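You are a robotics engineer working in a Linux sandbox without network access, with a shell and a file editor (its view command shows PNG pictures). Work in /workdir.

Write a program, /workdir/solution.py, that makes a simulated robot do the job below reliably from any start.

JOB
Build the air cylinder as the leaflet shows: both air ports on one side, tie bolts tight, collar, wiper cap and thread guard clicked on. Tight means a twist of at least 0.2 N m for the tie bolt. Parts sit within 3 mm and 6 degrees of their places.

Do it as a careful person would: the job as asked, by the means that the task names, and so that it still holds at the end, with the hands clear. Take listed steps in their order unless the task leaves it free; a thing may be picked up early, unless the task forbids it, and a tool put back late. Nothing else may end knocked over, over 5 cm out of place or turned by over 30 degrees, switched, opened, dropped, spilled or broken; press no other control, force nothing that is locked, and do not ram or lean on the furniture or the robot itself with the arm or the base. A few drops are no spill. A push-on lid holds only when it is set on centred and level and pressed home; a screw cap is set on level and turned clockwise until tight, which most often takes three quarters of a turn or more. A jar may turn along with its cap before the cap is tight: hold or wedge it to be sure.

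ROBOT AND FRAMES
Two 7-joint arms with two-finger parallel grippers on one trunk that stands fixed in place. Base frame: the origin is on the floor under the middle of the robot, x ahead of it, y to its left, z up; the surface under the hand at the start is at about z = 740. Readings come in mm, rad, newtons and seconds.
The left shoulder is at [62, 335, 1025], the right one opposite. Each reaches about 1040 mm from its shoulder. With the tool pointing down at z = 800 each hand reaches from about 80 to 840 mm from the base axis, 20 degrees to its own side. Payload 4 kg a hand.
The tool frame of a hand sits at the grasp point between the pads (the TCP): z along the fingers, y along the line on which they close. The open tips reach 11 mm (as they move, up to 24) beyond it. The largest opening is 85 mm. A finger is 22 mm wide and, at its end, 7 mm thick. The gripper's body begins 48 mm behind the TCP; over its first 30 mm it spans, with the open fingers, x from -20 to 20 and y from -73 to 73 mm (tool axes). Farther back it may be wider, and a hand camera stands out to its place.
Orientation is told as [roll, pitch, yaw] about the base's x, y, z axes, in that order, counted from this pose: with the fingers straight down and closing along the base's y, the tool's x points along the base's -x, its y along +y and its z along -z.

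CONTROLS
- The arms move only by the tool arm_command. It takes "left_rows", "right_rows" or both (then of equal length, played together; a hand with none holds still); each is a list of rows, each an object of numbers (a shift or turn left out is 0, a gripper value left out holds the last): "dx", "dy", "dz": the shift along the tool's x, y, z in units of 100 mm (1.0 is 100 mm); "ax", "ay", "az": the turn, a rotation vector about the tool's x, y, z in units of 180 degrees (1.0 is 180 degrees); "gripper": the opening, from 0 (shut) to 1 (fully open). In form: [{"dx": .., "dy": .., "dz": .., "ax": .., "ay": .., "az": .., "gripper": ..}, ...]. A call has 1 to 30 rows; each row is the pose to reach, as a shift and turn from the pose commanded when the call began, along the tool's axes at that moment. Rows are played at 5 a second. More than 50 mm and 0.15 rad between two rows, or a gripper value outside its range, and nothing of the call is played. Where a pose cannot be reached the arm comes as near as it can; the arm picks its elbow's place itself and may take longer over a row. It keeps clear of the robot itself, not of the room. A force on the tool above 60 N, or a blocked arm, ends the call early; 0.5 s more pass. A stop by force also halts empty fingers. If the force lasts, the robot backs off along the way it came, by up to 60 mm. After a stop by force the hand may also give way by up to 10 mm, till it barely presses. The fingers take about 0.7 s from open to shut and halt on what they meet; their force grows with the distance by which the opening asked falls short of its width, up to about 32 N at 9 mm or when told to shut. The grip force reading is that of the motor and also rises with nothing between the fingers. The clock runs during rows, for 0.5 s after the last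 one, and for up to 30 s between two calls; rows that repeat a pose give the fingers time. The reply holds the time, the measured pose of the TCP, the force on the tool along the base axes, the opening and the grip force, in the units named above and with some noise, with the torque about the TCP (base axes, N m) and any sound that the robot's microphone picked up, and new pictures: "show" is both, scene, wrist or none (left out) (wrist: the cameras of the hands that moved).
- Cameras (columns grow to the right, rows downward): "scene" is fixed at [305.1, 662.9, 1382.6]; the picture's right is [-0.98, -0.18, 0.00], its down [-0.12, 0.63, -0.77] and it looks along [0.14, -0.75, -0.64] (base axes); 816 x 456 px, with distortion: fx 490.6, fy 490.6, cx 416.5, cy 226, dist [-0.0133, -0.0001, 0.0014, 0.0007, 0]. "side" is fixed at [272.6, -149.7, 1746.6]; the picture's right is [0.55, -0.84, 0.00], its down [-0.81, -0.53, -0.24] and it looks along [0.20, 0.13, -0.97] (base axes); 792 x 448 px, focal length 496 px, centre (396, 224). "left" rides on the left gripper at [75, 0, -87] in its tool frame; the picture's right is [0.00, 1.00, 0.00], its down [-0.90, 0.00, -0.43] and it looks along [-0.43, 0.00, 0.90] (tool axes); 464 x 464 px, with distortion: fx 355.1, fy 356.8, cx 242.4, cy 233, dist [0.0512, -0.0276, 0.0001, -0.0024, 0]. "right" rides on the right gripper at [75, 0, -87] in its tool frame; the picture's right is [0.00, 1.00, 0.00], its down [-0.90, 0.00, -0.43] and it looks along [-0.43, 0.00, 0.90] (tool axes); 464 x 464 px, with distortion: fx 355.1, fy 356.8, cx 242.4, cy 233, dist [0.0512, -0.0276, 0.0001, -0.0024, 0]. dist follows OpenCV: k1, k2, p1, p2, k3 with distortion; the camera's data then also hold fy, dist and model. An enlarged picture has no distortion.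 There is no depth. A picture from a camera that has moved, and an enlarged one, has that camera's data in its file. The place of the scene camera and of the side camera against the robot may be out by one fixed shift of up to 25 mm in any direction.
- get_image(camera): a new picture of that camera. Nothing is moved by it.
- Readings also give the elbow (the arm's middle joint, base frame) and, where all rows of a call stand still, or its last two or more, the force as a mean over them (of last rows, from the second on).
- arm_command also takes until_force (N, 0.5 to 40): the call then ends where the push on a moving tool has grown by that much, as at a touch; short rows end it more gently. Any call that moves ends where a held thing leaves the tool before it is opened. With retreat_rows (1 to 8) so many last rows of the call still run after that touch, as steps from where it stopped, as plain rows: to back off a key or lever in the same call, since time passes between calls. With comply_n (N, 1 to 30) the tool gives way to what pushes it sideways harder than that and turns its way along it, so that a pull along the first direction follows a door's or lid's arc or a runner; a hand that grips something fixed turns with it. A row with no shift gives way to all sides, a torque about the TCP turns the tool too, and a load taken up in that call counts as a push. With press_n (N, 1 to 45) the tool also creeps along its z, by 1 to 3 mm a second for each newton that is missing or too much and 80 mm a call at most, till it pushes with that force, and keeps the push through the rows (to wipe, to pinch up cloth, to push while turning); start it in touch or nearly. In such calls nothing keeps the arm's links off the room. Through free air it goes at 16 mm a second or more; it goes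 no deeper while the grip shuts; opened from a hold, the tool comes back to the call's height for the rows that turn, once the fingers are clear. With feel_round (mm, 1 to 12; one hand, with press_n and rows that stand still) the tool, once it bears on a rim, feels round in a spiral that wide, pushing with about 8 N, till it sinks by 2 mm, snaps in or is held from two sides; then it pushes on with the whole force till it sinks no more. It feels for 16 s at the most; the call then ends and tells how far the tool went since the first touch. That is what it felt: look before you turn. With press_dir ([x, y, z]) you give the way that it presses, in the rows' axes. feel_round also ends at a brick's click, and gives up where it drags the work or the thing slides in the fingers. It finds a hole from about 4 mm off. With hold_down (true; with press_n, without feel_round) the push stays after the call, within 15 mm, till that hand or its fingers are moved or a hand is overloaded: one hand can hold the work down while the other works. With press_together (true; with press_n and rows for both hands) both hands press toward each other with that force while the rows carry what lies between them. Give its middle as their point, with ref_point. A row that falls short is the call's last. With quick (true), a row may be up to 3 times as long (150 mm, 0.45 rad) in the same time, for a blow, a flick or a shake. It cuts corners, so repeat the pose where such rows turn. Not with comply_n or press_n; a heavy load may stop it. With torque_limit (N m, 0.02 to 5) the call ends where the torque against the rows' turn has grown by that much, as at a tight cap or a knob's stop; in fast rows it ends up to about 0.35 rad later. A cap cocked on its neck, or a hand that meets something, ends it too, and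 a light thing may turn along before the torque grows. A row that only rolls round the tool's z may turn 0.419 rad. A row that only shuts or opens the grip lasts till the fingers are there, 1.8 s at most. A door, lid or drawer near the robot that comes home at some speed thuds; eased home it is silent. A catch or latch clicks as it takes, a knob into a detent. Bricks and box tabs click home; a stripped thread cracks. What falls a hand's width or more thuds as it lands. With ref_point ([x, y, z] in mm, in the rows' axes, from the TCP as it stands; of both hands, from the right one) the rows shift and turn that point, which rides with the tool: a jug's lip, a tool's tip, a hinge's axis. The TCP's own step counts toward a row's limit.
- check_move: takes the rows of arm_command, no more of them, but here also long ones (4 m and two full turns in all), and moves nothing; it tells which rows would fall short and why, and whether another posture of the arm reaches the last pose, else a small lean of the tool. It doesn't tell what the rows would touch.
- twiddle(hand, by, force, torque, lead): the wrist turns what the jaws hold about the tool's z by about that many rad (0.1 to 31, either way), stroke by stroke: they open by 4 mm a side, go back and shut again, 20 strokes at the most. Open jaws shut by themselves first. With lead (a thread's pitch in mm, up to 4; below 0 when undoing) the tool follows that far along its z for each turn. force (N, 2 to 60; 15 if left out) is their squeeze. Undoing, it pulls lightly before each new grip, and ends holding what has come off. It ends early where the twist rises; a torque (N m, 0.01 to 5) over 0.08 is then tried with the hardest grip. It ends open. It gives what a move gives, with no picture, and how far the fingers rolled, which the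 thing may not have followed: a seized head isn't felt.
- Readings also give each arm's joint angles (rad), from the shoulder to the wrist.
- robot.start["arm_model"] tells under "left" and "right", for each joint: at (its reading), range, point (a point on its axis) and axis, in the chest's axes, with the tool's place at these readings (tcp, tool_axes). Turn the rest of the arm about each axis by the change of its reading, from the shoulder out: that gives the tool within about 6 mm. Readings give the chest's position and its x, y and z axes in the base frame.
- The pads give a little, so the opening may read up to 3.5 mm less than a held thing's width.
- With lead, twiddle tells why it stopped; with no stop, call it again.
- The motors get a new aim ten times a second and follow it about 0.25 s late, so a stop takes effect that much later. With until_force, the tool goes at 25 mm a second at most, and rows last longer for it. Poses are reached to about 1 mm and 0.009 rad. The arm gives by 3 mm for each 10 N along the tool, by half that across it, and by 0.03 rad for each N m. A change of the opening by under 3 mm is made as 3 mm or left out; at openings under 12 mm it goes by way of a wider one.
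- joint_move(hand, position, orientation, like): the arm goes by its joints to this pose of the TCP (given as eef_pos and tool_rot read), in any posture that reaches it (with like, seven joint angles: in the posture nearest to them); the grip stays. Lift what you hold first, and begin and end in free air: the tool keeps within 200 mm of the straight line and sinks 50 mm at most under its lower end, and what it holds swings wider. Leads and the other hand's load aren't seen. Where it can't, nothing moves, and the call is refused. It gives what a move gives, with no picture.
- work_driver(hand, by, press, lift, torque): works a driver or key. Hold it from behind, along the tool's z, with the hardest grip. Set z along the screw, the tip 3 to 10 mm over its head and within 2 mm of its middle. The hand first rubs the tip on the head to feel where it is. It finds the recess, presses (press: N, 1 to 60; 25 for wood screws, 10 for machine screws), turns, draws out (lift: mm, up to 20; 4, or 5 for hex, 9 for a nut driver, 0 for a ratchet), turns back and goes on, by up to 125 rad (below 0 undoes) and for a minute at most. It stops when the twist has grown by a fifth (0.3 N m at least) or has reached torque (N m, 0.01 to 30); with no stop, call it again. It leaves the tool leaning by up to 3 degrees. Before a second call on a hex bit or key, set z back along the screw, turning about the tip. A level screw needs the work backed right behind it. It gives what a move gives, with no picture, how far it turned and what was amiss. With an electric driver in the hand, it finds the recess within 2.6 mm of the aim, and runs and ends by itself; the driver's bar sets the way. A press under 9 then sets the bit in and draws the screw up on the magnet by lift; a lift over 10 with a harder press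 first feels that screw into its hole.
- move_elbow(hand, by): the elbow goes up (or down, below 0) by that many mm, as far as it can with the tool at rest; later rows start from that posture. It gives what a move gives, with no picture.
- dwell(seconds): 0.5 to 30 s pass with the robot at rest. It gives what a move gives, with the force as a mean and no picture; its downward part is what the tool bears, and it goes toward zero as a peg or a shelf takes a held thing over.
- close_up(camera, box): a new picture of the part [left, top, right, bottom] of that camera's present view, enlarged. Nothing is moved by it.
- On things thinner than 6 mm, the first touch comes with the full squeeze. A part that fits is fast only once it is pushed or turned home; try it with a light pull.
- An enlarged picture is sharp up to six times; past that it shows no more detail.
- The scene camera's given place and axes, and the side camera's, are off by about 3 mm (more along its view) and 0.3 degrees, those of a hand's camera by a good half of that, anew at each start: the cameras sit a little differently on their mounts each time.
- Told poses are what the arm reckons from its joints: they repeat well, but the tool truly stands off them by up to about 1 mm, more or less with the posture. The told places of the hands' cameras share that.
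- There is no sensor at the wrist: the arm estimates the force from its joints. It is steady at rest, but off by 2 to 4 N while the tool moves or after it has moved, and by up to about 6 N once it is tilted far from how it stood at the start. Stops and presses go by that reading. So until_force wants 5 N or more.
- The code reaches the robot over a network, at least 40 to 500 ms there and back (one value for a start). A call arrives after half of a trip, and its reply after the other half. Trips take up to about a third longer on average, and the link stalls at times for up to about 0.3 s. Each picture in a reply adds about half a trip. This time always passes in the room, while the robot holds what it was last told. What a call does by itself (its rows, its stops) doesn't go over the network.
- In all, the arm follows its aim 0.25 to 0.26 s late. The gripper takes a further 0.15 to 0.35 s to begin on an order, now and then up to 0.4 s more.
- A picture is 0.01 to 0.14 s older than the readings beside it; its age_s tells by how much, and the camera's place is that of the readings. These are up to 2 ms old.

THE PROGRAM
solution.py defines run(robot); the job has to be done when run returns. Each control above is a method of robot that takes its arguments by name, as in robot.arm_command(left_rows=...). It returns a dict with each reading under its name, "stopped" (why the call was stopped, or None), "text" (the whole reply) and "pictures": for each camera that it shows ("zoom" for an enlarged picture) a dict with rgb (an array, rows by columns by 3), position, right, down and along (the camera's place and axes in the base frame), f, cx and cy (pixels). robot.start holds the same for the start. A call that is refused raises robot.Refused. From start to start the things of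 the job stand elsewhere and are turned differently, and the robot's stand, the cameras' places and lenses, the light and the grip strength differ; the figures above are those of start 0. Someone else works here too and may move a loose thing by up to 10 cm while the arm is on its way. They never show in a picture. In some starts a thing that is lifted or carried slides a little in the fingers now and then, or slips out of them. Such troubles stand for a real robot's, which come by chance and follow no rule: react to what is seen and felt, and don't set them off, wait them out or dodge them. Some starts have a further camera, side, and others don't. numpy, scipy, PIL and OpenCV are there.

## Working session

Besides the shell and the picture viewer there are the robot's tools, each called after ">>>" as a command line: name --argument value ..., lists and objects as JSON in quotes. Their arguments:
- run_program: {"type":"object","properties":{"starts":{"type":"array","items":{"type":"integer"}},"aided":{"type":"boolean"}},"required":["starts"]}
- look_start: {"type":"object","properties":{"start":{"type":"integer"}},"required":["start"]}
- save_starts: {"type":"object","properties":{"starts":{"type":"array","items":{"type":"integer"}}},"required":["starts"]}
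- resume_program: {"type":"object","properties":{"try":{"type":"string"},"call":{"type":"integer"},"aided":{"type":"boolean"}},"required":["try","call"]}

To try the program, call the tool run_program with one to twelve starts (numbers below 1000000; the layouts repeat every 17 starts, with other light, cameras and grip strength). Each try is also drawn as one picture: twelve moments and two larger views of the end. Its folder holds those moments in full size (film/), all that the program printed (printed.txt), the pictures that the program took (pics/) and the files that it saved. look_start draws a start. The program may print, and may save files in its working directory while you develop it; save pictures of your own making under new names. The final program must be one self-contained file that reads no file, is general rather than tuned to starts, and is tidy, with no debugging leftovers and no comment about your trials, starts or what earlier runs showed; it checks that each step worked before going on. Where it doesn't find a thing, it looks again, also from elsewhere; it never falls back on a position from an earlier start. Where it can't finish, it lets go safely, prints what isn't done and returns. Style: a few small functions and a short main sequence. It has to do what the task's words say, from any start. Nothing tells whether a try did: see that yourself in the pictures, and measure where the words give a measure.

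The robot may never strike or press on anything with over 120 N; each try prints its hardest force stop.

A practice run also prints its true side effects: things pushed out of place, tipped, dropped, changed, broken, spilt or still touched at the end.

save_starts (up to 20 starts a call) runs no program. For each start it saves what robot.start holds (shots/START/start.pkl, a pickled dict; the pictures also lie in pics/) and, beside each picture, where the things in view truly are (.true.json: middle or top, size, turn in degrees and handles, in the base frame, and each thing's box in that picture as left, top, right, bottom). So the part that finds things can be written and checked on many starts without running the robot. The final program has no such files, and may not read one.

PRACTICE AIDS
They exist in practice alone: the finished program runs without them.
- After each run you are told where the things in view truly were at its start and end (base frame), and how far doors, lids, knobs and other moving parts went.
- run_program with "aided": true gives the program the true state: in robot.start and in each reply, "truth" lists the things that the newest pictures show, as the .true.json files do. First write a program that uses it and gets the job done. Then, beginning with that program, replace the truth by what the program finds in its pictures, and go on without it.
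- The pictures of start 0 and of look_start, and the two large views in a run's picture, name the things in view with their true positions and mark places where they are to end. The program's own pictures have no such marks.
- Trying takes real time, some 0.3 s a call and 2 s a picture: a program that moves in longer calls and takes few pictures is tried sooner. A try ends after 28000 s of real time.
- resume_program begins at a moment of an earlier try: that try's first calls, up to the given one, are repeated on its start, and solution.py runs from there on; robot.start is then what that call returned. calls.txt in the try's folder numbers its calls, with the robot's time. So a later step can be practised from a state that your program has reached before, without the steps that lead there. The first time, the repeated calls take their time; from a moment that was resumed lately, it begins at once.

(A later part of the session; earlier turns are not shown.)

```bash
cd /workdir; cat src/e_arm.py src/f_plan.py
```

```text
# ---------------------------------------------------------------- the arms

CAMERA = np.array([75.0, 0.0, -87.0])
OPTICS = np.array([[0, 1, 0], [-0.9024, 0, -0.431], [-0.431, 0, 0.9024]])  # the camera's right, down and along
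UPPER_ARM, FOREARM, WRIST, EASY_REACH = 420.8, 314.3, 309.5, 722
SHOULDER_TORQUE = 33.8  # N m, the most that leaves enough for lifting
OPEN = 85


def tip(opening):
    """How far the finger tips stand beyond the TCP."""
    return np.sqrt(57.15 ** 2 - (opening / 2 - 5.5) ** 2) - 32.25


def gripper(opening, end, step=np.inf, inset=0):
    """Solids of the hand in the tool frame, with the finger tips at `end`."""
    w = opening / 2
    finger = ((11, w + inset, w + 8, end - 14, end), (11, w + inset, w + 13, end - 38, end - 14),
              (18, w + inset, w + 30, -48, end - 36), (18, 42, 50 + 0.55 * w, -66, -48), (18, 42, 66 + 0.17 * w, -96, -66))
    body = ((-20, 20), (-42, 42), (-103, -48)), ((-55, -27), (-18, 18), (-121, -85)), ((65, 99), (-15, 15), (-119, -85))
    wrist = box((30, 77), (-48, 48), (-165, -140), 2 * step), np.vstack([circle(r, z) for r, z in (
        (38, -103), (38, -140), (46, -170), (46, -220), (50, -290), (50, -360))])
    return ([box((-x, x), (side * a, side * b), (low, high), step) for x, a, b, low, high in finger for side in (-1, 1)]
            + [box(*spans, step) for spans in body] + list(wrist))


class Arm:
    """An arm with its gripper and camera.

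    `load` is the part that it holds, in the tool frame, at the opening `hold`; `release` is the opening that lets it go;
    `source` is that part as it lay, with the pose in which it was gripped.
    """

    def __init__(self, robot, hand):
        self.robot, self.hand, side = robot, hand, 1 if hand == 'left' else -1
        self.shoulder = robot.start['chest position'] + np.array([60, 330 * side, 0])
        self.rest, self.other_rest = np.array([240, 330 * side, 1120]), np.array([240, -330 * side, 1120])
        self.signs = np.array([-side, 1, side, 1, side, 1, side])
        self.lens, self.correction, self.grey = robot.start['pictures'][hand], np.zeros(6), None
        self.load, self.hold, self.release, self.source = None, 0, OPEN, None
        self.sounds, self.mishaps, self.mount = '', [], LEVEL
        self.read(robot.start)
        self.mount = self.poses(self.joints[None])[1][0].T @ self.R

    def read(self, reply, aim=None):
        """Takes in a reply. `aim` is the pose that was commanded, and is kept unless the tool has not got there."""
        self.at = np.array(reply[self.hand + '_eef_pos'])
        self.R = Rotation.from_euler('xyz', reply[self.hand + '_tool_rot']).as_matrix() @ DOWN
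        self.aim = aim if aim and not reply['stopped'] and np.linalg.norm(aim[0] - self.at) < 2.5 else (self.at, self.R)
        self.joints, self.width = reply[self.hand + '_joint angles'] * self.signs, reply[self.hand + '_width']
        self.sounds += str(reply.get('heard', ''))
        if self.load and self.width < self.hold - 4:
            name = self.load.name
            self.grip(min(self.hold + 8, OPEN))
            raise Trouble(f'the {name} slipped out of the fingers')
        return reply['stopped'] or ''

    def poses(self, joints):
        """The tool poses for rows of joint angles."""
        upper = Rotation.from_euler('ZYZ', joints[:, :3])
        fore = upper * Rotation.from_euler('Y', joints[:, 3:4])
        R = (fore * Rotation.from_euler('ZYZ', joints[:, 4:])).as_matrix() @ self.mount
        return self.shoulder + UPPER_ARM * upper.apply(UP) + FOREARM * fore.apply(UP) + WRIST * R[..., 2], R

    def posture(self, at, R):
        """The joint angles, elbow up, for one tool pose or for many."""
        d = at - WRIST * R[..., 2] - self.shoulder
        elbow = np.arccos(np.clip(((d * d).sum(-1) - UPPER_ARM ** 2 - FOREARM ** 2) / (2 * UPPER_ARM * FOREARM), -1, 1))
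        swing = np.arctan2(d[..., 1], d[..., 0])
        lift = np.arctan2(gap(d, 0), d[..., 2]) - np.arctan2(FOREARM * np.sin(elbow), UPPER_ARM + FOREARM * np.cos(elbow))
        fore = Rotation.from_euler('ZY', np.stack([swing, lift + elbow], -1))
        wrist = (fore.inv() * Rotation.from_matrix(R @ self.mount.T)).as_euler('ZYZ')
        return np.concatenate([np.stack([swing, lift, 0 * lift, elbow], -1), wrist], -1)

    def elbow(self, at, R):
        """For many tool poses, how far to the right the elbow may stick out. It wanders if the wrist is nearly straight."""
        joints = self.posture(at, R)
        room = np.outer(np.where(joints[:, 5] < 0.45, 295, 115), [0, -1, 0])
        return self.shoulder + UPPER_ARM * Rotation.from_euler('ZY', joints[:, :2]).apply(UP) + room

    def strain(self, at, R, weight=0):
        """Zero for a comfortable pose, more near the arm's limits or after a mishap there, infinite beyond the limits."""
        elbow, twist, bend, roll = np.moveaxis(abs(self.posture(at, R)[..., 3:]), -1, 0)
        wrist = at - WRIST * R[..., 2]
        apart = np.minimum(gap(at, self.other_rest), gap(wrist, self.other_rest))
        torque = (30.6 * gap(wrist, self.shoulder) + (10 + weight) * gap(at, self.shoulder)) / 1000
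        room = np.array([elbow - 0.25, 2.5 - elbow, (2.8 - twist) / 3, (bend - 0.25) / 1.5, 1.97 - bend, (2.8 - roll) / 1.5,
                         apart / 300 - 0.7, (SHOULDER_TORQUE - torque) / 5])
        mishaps = sum((gap(at, place) < 40) & ((R * axes).sum((-2, -1)) > 2.85) for place, axes in self.mishaps)
        return np.where(room.min(0) > 0, 2 * np.maximum(0, 0.4 - room).sum(0) + mishaps, np.inf)

    def mishap(self, text):
        """A trouble that may be due to the present pose, which is less liked from now on."""
        self.mishaps.append((self.at, self.R))
        return Trouble(text)

    def within_reach(self, at, R):
        """The orientation tipped, wrist toward the shoulder, until the arm reaches the place in it."""
        for _ in range(2):
            d = at - WRIST * R[..., 2] - self.shoulder
            axis, excess = np.cross(R[..., 2], unit(d)), np.linalg.norm(d, axis=-1) - EASY_REACH
            R = turn(axis * np.clip(excess / WRIST / (axis * axis).sum(-1), 0, 0.5)[..., None]) @ R
        return R

    def play(self, path, opening=None, **options):
        """Runs through tool poses, and returns why it stopped early, if it did."""
        for first in range(0, len(path), 30):
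            rows, (start, axes) = [], self.aim
            for at, R in path[first:first + 30]:
                shift, spin = (at - start) @ axes / 100, Rotation.from_matrix(axes.T @ R).as_rotvec() / np.pi
                rows.append(dict(zip(('dx', 'dy', 'dz', 'ax', 'ay', 'az'), [*shift.tolist(), *spin.tolist()])))
            if opening is not None:
                rows[0]['gripper'] = min(float(opening) / OPEN, 1.0)
            reply = self.robot.arm_command(**{self.hand + '_rows': rows}, **options)
            stopped = self.read(reply, (at, R))
            if stopped:
                return stopped
        return ''

    def move(self, at, R=None, step=40, touch=None, opening=None):
        """Goes straight to a pose. With `touch` (N) it stops on contact, and tells whether it did.

        The force reading wanders, so a contact far from the goal counts only when it is met twice.
        """
        R, met = self.aim[1] if R is None else R, np.inf
        for _ in range(5):
            start, axes = self.aim
            spin = Rotation.from_matrix(R @ axes.T).as_rotvec()
            n = int(max(np.linalg.norm(at - start) / step, np.linalg.norm(spin) / 0.14)) + 1
            path = [(start + (at - start) * k / n, turn(spin * k / n) @ axes) for k in [*range(1, n + 1), n]]
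            stopped = self.play(path, opening, **({'until_force': touch} if touch else {}))
            short = np.linalg.norm(at - self.at)
            if touch and 'force' in stopped:
                if short < 9 or short > met - 4:
                    return True
                met = short
            elif stopped and 'held thing' not in stopped:
                raise self.mishap(stopped)
            elif not stopped and (short < 2.5 or touch and short < 6):
                return short >= 2.5 and touch < 10
        raise self.mishap(f'the {self.hand} hand falls short of its goal')

    def jump(self, at, R, joints, splits=2):
        """Goes to a pose by the joints; in stages, and at last in straight steps, if the swing is refused."""
        try:
            stopped = self.read(self.robot.joint_move(
                hand=self.hand, position=at.tolist(), like=(joints * self.signs).tolist(),
                orientation=Rotation.from_matrix(R @ DOWN).as_euler('xyz').tolist()), (at, R))
        except self.robot.Refused:
            way = np.linspace(self.joints, joints, 5)[1:]
            poses = list(zip(*self.poses(way)))
            if splits:
                self.jump(*poses[1], way[1], splits - 1)
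                return self.jump(at, R, joints, splits - 1)
            for pose in poses[:-1] + [(at, R)]:
                self.move(*pose)
            return
        if stopped and 'held thing' not in stopped:
            raise self.mishap(stopped)
        if stopped:
            self.jump(at, R, joints)

    def rise(self, height):
        self.move(self.aim[0] + height * UP, step=8)

    def grip(self, opening):
        self.load = None
        self.play([self.aim] * 4, opening)

    def let_go(self):
        self.grip(self.release)
        self.rise(25)

    def press(self, force, **options):
        """Pushes straight down with a steady force."""
        self.play([self.aim] * 9, press_n=force, press_dir=(-UP @ self.R).tolist(), **options)
        self.aim = self.at, self.R

    def carry(self, part):
        """Takes note of where the held part is."""
        self.load = Part(part.name, (part.at - self.at) @ self.R, self.R.T @ part.Q)

    def held(self):
        return Part(self.load.name, self.at + self.R @ self.load.at, self.R @ self.load.Q)

    def solids(self):
        return [self.at + solid @ self.R.T for solid in gripper(self.width, tip(self.width) + 1)[:11]]

    def picture(self):
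        return View(self.robot.get_image(camera=self.hand)['pictures'][self.hand], self.correction).hide_hand(self.solids())

    def zoom(self, points, margin):
        """An enlarged picture of these points and of so many mm round them."""
        d = ((points - self.at) @ self.R - CAMERA) @ OPTICS.T
        scale, side = self.lens['f'] / d[:, 2:].clip(20), len(self.lens['rgb']) - 1
        uv = [self.lens['cx'], self.lens['cy']] + scale * d[:, :2]
        low, high = (uv - margin * scale).min(0).clip(0, side), (uv + margin * scale).max(0).clip(0, side)
        size = int(max(side / 6, *(high - low)))
        left, top = ((low + high - size) / 2).clip(0, side - size).astype(int).tolist()
        reply = self.robot.close_up(camera=self.hand, box=[left, top, left + size, top + size])
        return View(reply['pictures']['zoom'], self.correction, self.grey).hide_hand(self.solids())


# ---------------------------------------------------------------- planning

@dataclass(frozen=True)
class Recipe:
    """How a part is held and set in. Heights count from its underside."""
    width: float            # between the pads while it is held
    tips: float = 1         # height of the finger tips
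    aim: float = 0          # how far above its seat it is brought before it is let go
    slop: float = 2         # how much higher than that it may come to rest
    free: float = 0         # the height on the cylinder from which it may be left to slide down
    squeeze: float = 0      # the opening that is asked for to hold it
    lean: float = 0.6       # the most that the hand may lean
    sides: tuple = ()       # heights at which it may also be held from the side
    inside: float = 0       # for a soft ring that is held by its bore: the opening at which the fingers are free in it
    wall: float = 0         # for a soft ring that is held by its wall: how far that is from its axis
    weight: float = 0       # N
    clicks: bool = False
    flips: bool = False     # whether it may be held like this while it is upside down, too


GRIP_ON_KNOB = 153
RECIPES = {
    'base': Recipe(80, 15, lean=0.75, weight=12),
    'barrel seal': Recipe(31, 0.5, aim=3, slop=8, squeeze=35, lean=0, inside=26),
    'bumper ring': Recipe(31, 0, aim=6.5, squeeze=31, lean=0.45),
    'piston rod': Recipe(16, 131, aim=-4, slop=14, sides=(110, 85), weight=4),
    'piston seal': Recipe(48.8, free=84, lean=0.75),
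    'guide ring': Recipe(48.8, free=84, lean=0.75),
    'magnet ring': Recipe(47, free=84, lean=0.75),
    'piston disc': Recipe(48.3, free=180),
    'collar': Recipe(28, aim=2, free=180, clicks=True),
    'barrel': Recipe(57, 79, free=58, sides=(70,)),
    'stepped seal': Recipe(20.6, 2.3, aim=3.5, slop=6, squeeze=24.6, lean=0, inside=17.6),
    'head': Recipe(34, 28, aim=-2, slop=5, lean=0.45, weight=4.5),
    'tie bolt': Recipe(24.8, 141, aim=-2, slop=8, sides=(GRIP_ON_KNOB,)),
    'guide bush': Recipe(23.2, 18, aim=-2, slop=4.5, sides=(22,)),
    'wiper cap': Recipe(32.4, 2, aim=5, slop=6, clicks=True),
    'thread guard': Recipe(19, 4, aim=8, slop=6, clicks=True),
}
# Further holds on a fallen part, which only serve to set it down elsewhere.
SPARE_HOLDS = {
    'barrel seal': Recipe(3.5, -2.5, lean=1, wall=26),
    'bumper ring': Recipe(31, squeeze=31, sides=(4, 9)),
    'piston seal': Recipe(48.8, sides=(4, 9)),
    'guide ring': Recipe(48.8, sides=(4, 9)),
    'magnet ring': Recipe(47, sides=(4, 8)),
    'piston disc': Recipe(48.3, sides=(4, 8)),
    'collar': Recipe(28, 0, lean=0.75, sides=(5, 10), flips=True),
    'barrel': Recipe(57, 79, sides=(48,)),
    'stepped seal': Recipe(9, 0.5, lean=1, wall=24.5, flips=True),
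    'head': Recipe(34, 27, lean=1),
    'tie bolt': Recipe(6, 141, lean=-1, sides=(115, 85, 55)),
    'guide bush': Recipe(23.2, 18, sides=(14,)),
    'wiper cap': Recipe(32.4, 1, lean=0.75, sides=(6.5, 12), flips=True),
    'thread guard': Recipe(19, 4, lean=0.75, sides=(4, 9, 13.5), flips=True),
}
CRUISE = 960  # things are carried above this height
CLICK = 30    # N, the push that takes a snap fit home


def spread(name, recipe):
    """The opening with which a part is approached and let go."""
    across = 2 * SHAPES[name].face[1] if recipe.tips < 2 and not recipe.wall else 0
    return recipe.inside or min(OPEN, max(recipe.width, across) + 14)


@lru_cache(None)
def cloud(opening, width):
    """Points on the hand, and for each the clearance that it should keep below itself."""
    P = np.vstack(gripper(opening, tip(width), 8, 3))
    return P, 0.15 * (tip(width) - P[:, 2])


def upright_grasp(name, lean, tips, width):
    """A part in the frame of a hand that leans over it, with the fingers' lowest corner at height `tips`.

    The part's axis runs through the middle of what the pads cover of it.
    """
    R, side, slope = tool(0, lean), np.copysign(1, lean), np.tan(abs(lean)) + 1e-9
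    depth = 0.6 * min(SHAPES[name].height - tips, 20)
    inward = (min(depth / slope, 22 / np.cos(lean) - depth * slope) - depth * slope) / 2
    return Part(name, (R @ [11 * side, 0, tip(width)] + [side * inward, 0, -tips]) @ R, R.T)


def grasps(name, recipe):
    """The ways to hold a part, with their costs. One that is pressed on while it is held needs a nearly upright hand."""
    most = 0.15 if recipe.clicks and not recipe.free else recipe.lean
    leans = [0] + [side * lean for lean in (0.07, 0.15, 0.3, 0.45, 0.6, 0.75, 1) for side in (1, -1)]
    found = [(0, upright_grasp(name, lean, recipe.tips, recipe.width)) for lean in leans if abs(lean) <= most]
    found += [(0, Part(name, *grasp.reversed())) for _, grasp in found if recipe.flips]
    if recipe.wall:
        found = [(0, Part(name, grasp.at + [0, y, 0], grasp.Q)) for _, grasp in found for y in (-recipe.wall, recipe.wall)]
    for depth, height, lean, side in product((7, 3), recipe.sides, np.radians(np.arange(30, 140, 15)), (-1, 1)):
        R = tool(0, side * lean)
        found.append((3.5 - depth / 2, Part(name, np.array([0, 0, tip(recipe.width) - depth]) - height * UP @ R, R.T)))
    return found


def shows_tip(grasp):
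    """Whether the camera sees the far end of a bolt that is held like this, past its knob."""
    end, knob = (unit(grasp.point([0, 0, height]) - CAMERA) for height in (0, GRIP_ON_KNOB))
    return end @ OPTICS[2] > 0.87 and end @ knob < np.cos(0.2)


def tool_pose(grasp, part, spin=LEVEL):
    """Where the tool is while it has this grasp on the part, for one spin about the part's axis or for many."""
    R = part.Q @ spin @ grasp.Q.T
    return part.at - R @ grasp.at, R


def placed(points, at, R):
    return at[..., None, :] + points @ np.swapaxes(R, -1, -2)


def way_up(arm, at, R, points, floor):
    """Poses that take the points straight up above `floor`, tipped where the arm's reach ends."""
    height = np.maximum(floor - placed(points, at, R)[..., 2].min(-1), 0)[..., None]
    return [(at + share * height * UP, arm.within_reach(at + share * height * UP, R)) for share in (0.25, 0.5, 0.75, 1)]


def effort(arm, relief, at, R, hand, lift=0, load=None):
    """The cost of working at each of these tool poses, of rising from it by `lift`, and of the way on up."""
    weight = RECIPES[load.name].weight if load else 0
    cost = 1.5 * np.arccos(np.clip(-R[:, 2, 2], -1, 1)) + arm.strain(at, R, weight) + arm.strain(at + lift * UP, R, weight)
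    cost += relief.crowding(arm.elbow(at, R)[:, None]) + np.where(abs(R[:, 2, 1]) < 0.3, 0, np.inf)
    k = np.isfinite(cost)
    if k.any():
        points = np.vstack([hand[0][::2], *(load.solids() if load else [])])
        way = way_up(arm, (at + lift * UP)[k], R[k], points, CRUISE)
        crowding = relief.crowding(placed(hand[0], at[k], R[k]), hand[1])
        for stop, tipped in way:
            angle = np.linalg.norm(tipped[..., 2] - R[k, :, 2], axis=1)
            if angle.max() > 0.01:
                crowding = np.maximum(crowding, np.where(angle > 0.01, relief.crowding(placed(points, stop, tipped)), 0))
        cost[k] += crowding + angle + arm.strain(stop, tipped) / 2
    return cost


def clearing(part):
    """How far above the grasp the hand looks at a part, which is also how far it first lifts it."""
    return max(50, part.shape.height - RECIPES[part.name].tips + 25) if part.upright else 70


@dataclass
class Plan:
    cost: float
    arm: Arm = None
    recipe: Recipe = None
    grasp: Part = None
    spin: np.ndarray = None  # about the part's axis, between its pose in the grasp and its goal
    rise: float = 0          # how far above its aim the part is let go, for the hand to stay off the rod


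def plan_carry(cell, part, goal, entry, recipe):
    """The cheapest way to carry a part to `goal`, coming down from the height `entry`."""
    bench, hand = cell.bench, cloud(spread(part.name, recipe), recipe.width)
    spins = np.array([rz(a) for a in ((0, np.pi) if part.name == 'base' else SPINS)])
    hollow = [p for p in bench.built if recipe.inside and p.name == 'barrel' and gap(p.at, part.at) < 12]
    around = bench.relief([part] + hollow)
    beside = bench.relief([part] + bench.flush_with(goal))
    best, aim = Plan(np.inf), goal.raised(max(recipe.aim, 0))
    for (dislike, grasp), arm in product(grasps(part.name, recipe), cell.arms):
        if goal.gauge is KNOB and not shows_tip(grasp):
            continue
        take = dislike + effort(arm, around, *tool_pose(grasp, part, spins), hand, clearing(part), grasp)
        if take.min() >= best.cost:
            continue
        at, R = tool_pose(grasp, aim, spins)
        rises = beside.rises(placed(hand[0][hand[0][:, 2] < -47], at, R)).clip(0)[..., None] * bool(recipe.free)
        rise, clear = rises[3], np.minimum(rises[-1], rises[3] + 20)
        put = effort(arm, beside, at + clear * UP, R, hand, np.maximum(entry + 12 - aim.at[2] - clear, 0), grasp)
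        put += (0.01 * rise + 8 * (rise > max(TABLE + recipe.free - aim.at[2], 0)))[:, 0]
        i, j = [(take + put).argmin()] * 2 if part.shape.plate else (take.argmin(), put.argmin())
        cost = take[i] + put[j] + cell.change_over(arm)
        if cost < best.cost:
            held = Part(part.name, grasp.at, grasp.Q @ spins[i].T)
            best = Plan(cost, arm, recipe, held, spins[j] @ spins[i].T, rise[j, 0])
    return best


def plan_look(cell, arms, target, yaws, leans, distances, unlike=()):
    """The cost, the arm and the tool pose of the best view of a point, preferably unlike some earlier views."""
    choices = list(product(yaws, leans, distances))
    R = np.array([tool(yaw, lean) for yaw, lean, _ in choices])
    at = np.array([target - Rk @ (CAMERA + distance * OPTICS[2]) for Rk, (_, _, distance) in zip(R, choices)])
    liking = np.array([abs(lean - leans[0]) * 5 + abs(distance - distances[0]) / 80 for _, lean, distance in choices])
    liking += sum(30 * np.exp(9 * (R @ OPTICS[2] @ unit(target - view.eye) - 1)) for view in unlike)
    relief, eyes = cell.bench.relief(), at + R @ CAMERA
    in_way = Relief(cell.bench.beside(target)).rises(np.linspace(target, eyes, 40, axis=1)[:, 8:])[5] > 0
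    costs = liking + 4 * in_way + [effort(arm, relief, at, R, cloud(OPEN, OPEN)) + cell.change_over(arm) for arm in arms]
    i, k = np.unravel_index(costs.argmin(), costs.shape)
    return costs[i, k], arms[i], at[k], R[k]


def remoteness(cell, places):
    """How far beyond the comfortable reach of both arms these places lie."""
    near, far = np.sort([gap(places, arm.shoulder) for arm in cell.arms], 0)
    return np.maximum(0, far - 620) + 3 * np.maximum(0, near - 610)


def free_spots(cell, part, Q):
    """Clear places on the table for a part in this orientation, the best first, with their costs."""
    places, relief, r = cell.bench.free_places(), cell.bench.relief([part]), 0.7 * part.shape.radius
    outline = np.vstack([box((-r, r), (-r, r), (0, part.shape.height), 14), *part.shape.hulls]) @ Q.T
    room = relief.room(places[:, None] + outline).min(1)
    costs = 60 / room.clip(1, 70) + remoteness(cell, places) / 15 + gap(places, [450, 0, 0]) / 300
    costs[room <= 8] = np.inf
    spots, underside = [], (np.vstack(part.shape.hulls) @ Q.T)[:, 2].min()
    while len(spots) < 3 and np.isfinite(costs.min()):
        k = costs.argmin()
        spots.append((costs[k], Part(part.name, places[k] - underside * UP, Q)))
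        costs[gap(places, places[k]) < 50] = np.inf
    return spots


def plan_aside(cell, part):
    """The cheapest way to carry a part to a clear place, and that place.

    It is stood up there if it can be; or else let go aslant, so that it falls onto its underside; or else laid down.
    """
    shape = part.shape
    slants = [slant for slant in (0.6, 1.05, 1.25) if slant < np.arctan2(shape.radius, shape.height / 2) - 0.1]
    slants += [np.pi / 2] * bool(shape.height > shape.radius or tilt(part.Q) > 2)
    yaws = SPINS[::6] if shape.plate and not part.upright else [0]
    poses = [(0, rz(heading(part.Q) + yaw)) for yaw in yaws if part.name != 'tie bolt']
    recipes = [replace(RECIPES[part.name], aim=0, free=0, clicks=False)]
    if not part.upright:
        poses += [(6 + 4 * slant ** 2 + 3 * np.cos(yaw), rz(yaw) @ ry(slant)) for slant, yaw in product(slants, SPINS[::6])]
        recipes += [SPARE_HOLDS[part.name]] if part.name in SPARE_HOLDS else []
    best = np.inf, Plan(np.inf), None
    for dislike, Q in sorted(poses, key=lambda t: t[0]):
        for (cost, goal), recipe in product(free_spots(cell, part, Q), recipes):
            if dislike + cost < best[0]:
                plan = plan_carry(cell, part, goal.raised(1), TABLE, recipe)
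                best = min(best, (dislike + cost + plan.cost, plan, goal), key=lambda t: t[0])
    return best[1:]
```

```bash
cd /workdir; cat src/g_moves.py
```

```text
# ---------------------------------------------------------------- moving and looking

class Cell:
    """The robot at its bench. One arm works at a time while the other one rests."""

    def __init__(self, robot):
        self.robot, self.bench = robot, Bench()
        self.arms = Arm(robot, 'left'), Arm(robot, 'right')
        self.faults = Trouble, robot.Refused, ValueError  # the last one from a fit that has nothing to go by
        self.views = []      # those of the last survey
        self.witness = None  # the arm that last located the cylinder; the two arms reckon a little differently

    def change_over(self, arm):
        return 0.5 * (gap(arm.at, arm.rest) < 10)

    def park(self, but=None):
        for arm in self.arms[::-1]:
            if arm is not but and gap(arm.at, arm.rest) > 10:
                self.swing(arm, arm.rest, tool(np.pi), None if arm.load else OPEN)

    def travel(self, arm, at, R, opening=None):
        self.park(but=arm)
        self.swing(arm, at, R, opening)

    def swing(self, arm, at, R, opening):
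        """Goes up, across by the joints on a path that is clear, and carefully down to a pose."""
        relief = self.bench.relief()
        points = np.vstack([cloud(OPEN, 0)[0][::3], *(arm.load.solids() if arm.load else [])])

        def route(at, R, floor, inward):
            way = way_up(arm, at, R, points, floor)
            top, tipped = way[-1]
            inside = top + inward * unit(([400, 0, 0] - top) * [1, 1, 0])
            return (way[-1:] if np.allclose(tipped, R) else way) + [(inside, tipped)] * (inward > 0)

        for floor, inward in ((CRUISE, 0), (CRUISE + 40, 0), (CRUISE + 40, 60), (CRUISE + 80, 90)):
            for stop, tipped in route(*arm.aim, floor, inward):
                if np.linalg.norm(stop - arm.at) > 3:
                    arm.move(stop, tipped)
            *down, top = route(at, R, floor, inward)
            if relief.crowding(placed(points, *arm.poses(np.linspace(arm.joints, arm.posture(*top), 24)))).max() < 1:
                break
        arm.jump(*top, arm.posture(*top))
        for pose in down[::-1] + [(at, R)]:
            if arm.move(*pose, touch=12, opening=opening):
                raise arm.mishap('something is in the way of the hand')


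def survey(cell, count):
    """Pictures the bench from above with both hands, and takes note of what stands where.

    Surveys in a row are made from different places, and every other one trusts nothing that was found before.
    """
    R, views, shift = tool(np.pi, -0.445), [], ((0, 0), (-50, 60), (20, -50))[count % 3]
    cell.park()
    for arm, places in zip(cell.arms, (((450, 180), (700, 180), (450, -80)), ((700, -100), (720, -360), (450, -350)))):
        for place in places:
            at = np.append(np.add(place, shift), 1190) - R @ CAMERA
            cell.travel(arm, at, arm.within_reach(at, R), OPEN)
            views.append(arm.picture())
        arm.grey = np.median([view.grey for view in views[-3:]], 0)
    cell.views = views
    cell.bench.update(views, afresh=count % 2)


def examine(cell, name, near):
    """Looks at a place from three sides, and then more closely if the part is small.

    Returns how well the part is seen there, and the part in whatever pose it has, or None.
    """
    arms, best, part = cell.arms, 0, None
    for reach, distances in ((130, (300, 340, 380)), (35, (240, 280, 330, 380)))[:1 if name not in SMALL else 2]:
        views = []
        for _ in range(3):
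            cost, arm, at, R = plan_look(cell, arms, near, SPINS, (0.1, 0.3, -0.1, -0.3), distances, views)
            if np.isfinite(cost):
                cell.travel(arm, at, R, OPEN)
                arms, views = [arm], views + [arm.zoom(near[None], reach)]
        score, seen = cell.bench.identify(views, name, near) if views else (0, None)
        if score < 0.22:
            break
        best, part, near = max(best, score), seen, seen.middle
    return best, part


def retrieve(cell, name):
    """Finds out where and how the loose parts of this name lie, after one may have been dropped or knocked over.

    A faint sighting only counts if no better one turns up.
    """
    def note(score, part):
        if score > 0.33:
            bench.add(part)
        elif part:
            faint.append((score, part))

    bench, faint = cell.bench, []
    for part in [part for part in bench.loose if part.name == name and part.gauge is not KNOB]:
        bench.remove(part)
        score, seen = examine(cell, name, part.middle)
        note(score, (seen or part).like(part))
    for near in bench.hints(cell.views, name) if name in bench.missing() else []:
        if name in bench.missing():
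            note(*examine(cell, name, near))
    for _, part in sorted(faint, key=lambda t: -t[0]):
        if name in bench.missing() and all(gap(p.middle, part.middle) > 10 for p in bench.loose if p.name == name):
            bench.add(part)


def look(cell, arm, part, reach, play):
    """A close look at a part: its pose, how well that fits, and the picture."""
    view = arm.zoom(part.showpiece(), reach + 4)
    view.hide(cell.bench.in_front_of(part, part.point([0, 0, part.shape.face[2]])[2]))
    view.hide(arm.held().solids() if arm.load else [])
    at, Q, score = view.fit(part.gauge, part.at, part.Q, reach, play)
    return Part(part.name, at, Q), score, view


def locate_cylinder(cell, arm):
    """Measures where the cylinder stands, if the arm's camera has enough of it in sight."""
    anchor = cell.bench.anchor()
    seen, score, view = look(cell, arm, anchor, 6, (2, 2, 0.4, 0, 0, 0.03))
    if view.in_sight(anchor) > 0.2:
        if score < 0.3:
            raise Trouble('the cylinder does not stand where it stood')
        cell.bench.shift_cylinder(anchor, seen.at, seen.Q)
        cell.witness = arm


def view_cylinder(cell, arms, target, yaws=SPINS):
    """Brings the camera of one of the arms to bear on a point of the cylinder, locates it, and returns that arm."""
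    _, arm, at, R = plan_look(cell, arms, target, yaws, (0.3, 0.15, 0.45, 0), (210, 250, 290, 330))
    cell.travel(arm, at, R, OPEN)
    locate_cylinder(cell, arm)
    return arm


def calibrate(cell, arm):
    """Finds how the arm's camera truly sits on its mount, by looking at one part from four sides."""
    def plan(part):
        return [plan_look(cell, [arm], part.point([0, 0, part.shape.face[2]]), SPINS[6 * k:6 * k + 5], (0, 0.2, -0.2, -0.4),
                          np.array([0, 30, -30, 70]) + (190, 260)[k % 2]) for k in range(4)]

    def misses(x):
        spots = []
        for picture, spot in sightings:
            told, true = View(picture), View(picture, x[:6])
            spots.append(true.eye + true.axes @ told.axes.T @ (spot - told.eye) - x[6:])
        return np.r_[np.ravel(spots) / 0.2, x[:3] / 2, x[3:6] / 0.25, (x[8] - part.point(mark)[2]) / 0.5]

    names = 'base', 'head', 'piston disc', 'guide ring', 'magnet ring'
    parts = [p for p in cell.bench.built + cell.bench.loose if p.name in names]
    part = min(parts, key=lambda p: max(gap(p.at, arm.shoulder), 560) + 150 * (not p.shape.plate))
    mark, sightings, arm.correction = [0, 0, part.shape.face[2]], [], np.zeros(6)
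    for cost, _, at, R in plan(part):
        if np.isfinite(cost):
            cell.travel(arm, at, R, OPEN)
            seen, score, view = look(cell, arm, part, 9, (3, 3, 3, 0.003, 0.003, 0.05))
            if score < 0.2:
                raise Trouble(f'the {part.name} is not where it was')
            sightings.append((view.told, seen.point(mark)))
    if len(sightings) < 3:
        raise Trouble(f'the {part.name} cannot be seen from enough sides')
    arm.correction = least_squares(misses, np.r_[np.zeros(6), sightings[0][1]]).x[:6]


def measure_load(arm):
    """Measures how the held part sits in the fingers."""
    part = arm.held()
    soft = RECIPES[part.name].squeeze and not RECIPES[part.name].inside
    squash = arm.R @ np.diag([1, (arm.width / 2 + 0.4) / part.shape.radius if soft else 1, 1]) @ arm.R.T
    play = (1.5, 1, 1.5, 0, 0, 0) if part.gauge is KNOB else (1.5, 1, 1.5, 0.015, 0.05, 0.015)
    view = arm.zoom(part.showpiece(), 10)
    at, Q, score = view.fit(part.gauge, part.at, squash @ part.Q, 5, play, 4.5, arm.R)
    if score < 0.35:
        at, Q, score = view.fit(part.gauge, part.at, squash @ part.Q, 7, play, 13.5, arm.R)
    if not credible(view, Part(part.name, at, Q), score) and (RECIPES[part.name].squeeze or score < 0.25):
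        raise Trouble(f'the {part.name} is not seen in the fingers')
    arm.carry(Part(part.name, at, Rotation.from_matrix(np.linalg.solve(squash, Q)).as_matrix()))
    if part.gauge is KNOB:
        measure_tip(arm)


def find_tip(view, bolt):
    """The held bolt swung about its knob to where the view shows its tip, and the score."""
    knob = bolt.point([0, 0, GRIP_ON_KNOB])

    def swung(end):
        Q = turn(np.cross(bolt.Q[:, 2], unit(knob - end))) @ bolt.Q
        return knob - GRIP_ON_KNOB * Q[:, 2], Q

    at, Q = swung(view.search(bolt.shape, bolt.at, bolt.Q, 20, pivot=GRIP_ON_KNOB)[0])
    found = []
    for offset in (0, 16, -16):  # one end of the thread is easily taken for the other
        sight = at + offset * Q[:, 2] - view.eye
        guess = view.eye + sight * ((at - view.eye) @ Q[:, 2]) / (sight @ Q[:, 2])
        end, score = view.search(THREAD, *swung(guess), 7, GRIP_ON_KNOB)
        seen = Part(bolt.name, *swung(end))
        goes_on = view.search(STUB, seen.point([0, 0, -16]), seen.Q, 0)[1]
        found.append((score - max(goes_on, 0) / 2, seen))
    return max(found, key=lambda t: t[0])


def measure_tip(arm):
    """Measures where a held bolt points to. Its tip is seen against three backgrounds, lest their edges mislead."""
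    (home, R), layers = arm.aim, []
    for shift in sorted((45, -45, 80, -80), key=lambda y: arm.strain(home + y * R[:, 1], R) + abs(y) / 50)[:2] + [0]:
        arm.move(home + shift * R[:, 1])
        view = arm.zoom(arm.held().point([(0, 0, -10), (0, 0, 20)]), 22)
        layers.append(view.rgb)
    view.layers = layers
    score, bolt = find_tip(view, arm.held())
    if score < 0.2:
        raise Trouble('the tip of the bolt is not seen')
    arm.carry(bolt)


def lift_off(cell, arm, height):
    """Lifts the held part by a height, and takes it in from the table's edges meanwhile, as far as the way is clear."""
    (start, R), part, bench, shift = arm.aim, arm.held(), cell.bench, height * UP
    if bench.exposure(part.middle) > 0 and not bench.flush_with(part):
        hand, relief = cloud(arm.release, RECIPES[part.name].width), bench.relief()
        shifts = np.array(list(product(range(0, 140, 20), (0, 20, -20, 40, -40, 60, -60), [height])))
        ways = placed(np.vstack([hand[0], *arm.load.solids()]), np.linspace(start, start + shifts, 16, axis=1), R)
        costs = effort(arm, relief, start + shifts, np.array([R] * len(shifts)), hand, 0, arm.load)
        costs += bench.exposure(part.middle + shifts) / 25 + gap(shifts, 0) / 100
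        costs[1:][relief.crowding(ways[1:]).max(1) > 1] = np.inf
        shift = shifts[costs.argmin()]
    arm.move(start + shift, step=15)


def pick(cell, part, plan):
    """Looks at a part once more from close by, grips it and lifts it."""
    arm, recipe, lift = plan.arm, plan.recipe, clearing(part) * UP
    at, R = tool_pose(plan.grasp, part)
    arm.release = spread(part.name, recipe)
    cell.travel(arm, at + lift, R, arm.release)
    seen, score, view = look(cell, arm, part, 8 if part.upright else 4, (2, 2, 0.2, 0, 0, 0.05 * bool(part.shape.plate)))
    if not credible(view, seen, score) or part.name in SMALL and part.upright and score < 0.33:
        raise Trouble(f'the {part.name} is not where it was')
    part.at, part.Q = seen.at, seen.Q
    at, R = tool_pose(plan.grasp, part)
    into_bore = recipe.inside or recipe.wall
    outward = part.Q[:, 2] * np.sign(part.Q[2, 2]) if into_bore else UP
    arm.move(at + lift - 10 * UP, R)
    for depth in ([-14] if outward[2] < 0.99 else []) + [4 if recipe.inside else 0]:
        if arm.move(at - depth * outward, step=4, touch=6) and (arm.at - at) @ outward > 2.5:
            raise arm.mishap(f'the fingers do not get down round the {part.name}')
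    arm.grip(recipe.squeeze)
    if abs(arm.width - max(recipe.width, recipe.squeeze)) > 2.5 + 0.06 * recipe.width:
        arm.grip(arm.release)
        raise arm.mishap(f'the fingers missed the {part.name}')
    cell.bench.remove(part)
    arm.carry(part)
    arm.hold, arm.source = arm.width, (part, arm.at, arm.R)
    arm.move(at + 20 * UP, step=5)
    lift_off(cell, arm, clearing(part) - 20)


def lower(arm, height, slop):
    """Lowers the held part to a height, feeling for the hole if it meets a rim. Tells whether it got near enough."""
    for feel in (False,) if arm.load.name == 'tie bolt' else (False, False, True):
        if feel:
            arm.press(8, feel_round=4)
        arm.move(arm.aim[0] - max(arm.held().at[2] - height, 0) * UP, step=3, touch=6)
        if arm.held().at[2] < height + slop:
            return True
    return False


def put(cell, plan, goal, entry):
    """Lowers the held part from the height `entry` to the pose that `goal()` gives, and lets go of it."""
    arm, recipe, name = plan.arm, plan.recipe, plan.arm.load.name

    def pose(height):
        return tool_pose(arm.load, goal().raised(height - goal().at[2]), plan.spin)

    on_cylinder = cell.bench.flush_with(goal())
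    cell.travel(arm, *pose(entry + 12))
    for _ in range(3):
        if on_cylinder or goal().upright and name in LONG:
            measure_load(arm)
        if on_cylinder:
            locate_cylinder(cell, arm)
        aim = goal().at[2] + recipe.aim + plan.rise
        arm.move(*pose(max(entry, aim) + 5), step=15)
        if lower(arm, aim, recipe.slop + plan.rise / 2):
            break
        arm.rise(entry + 12 - arm.held().at[2])
    else:
        raise Trouble(f'the {name} does not go in')
    if recipe.clicks and not recipe.free:
        arm.press(CLICK)
    arm.let_go()


def set_aside(cell, part, plan, goal):
    """Carries a part to another place on the table."""
    pick(cell, part, plan)
    put(cell, replace(plan, recipe=replace(plan.recipe, aim=-3, slop=8 if goal.upright else 20)), lambda: goal, goal.at[2])
    cell.bench.add(goal if goal.upright else (examine(cell, goal.name, goal.middle)[1] or goal).like(goal))


def put_back(cell):
    """Returns whatever is held to where it was taken from, as it was gripped or else as it has been seen since."""
    for arm in cell.arms:
        if arm.load:
            part, *gripped = arm.source
            for at, R in (gripped, tool_pose(arm.load, part)):
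                cell.travel(arm, at + clearing(part) * UP, R)
                if lower(arm, part.at[2] - 3, 12):
                    break
            cell.bench.add(part)
            arm.let_go()


def set_down(cell):
    """Lowers whatever is still held onto what is below it."""
    for arm in cell.arms:
        if arm.load:
            arm.move(arm.at - (arm.held().at[2] - TABLE) * UP, step=5, touch=6)
            arm.let_go()
```

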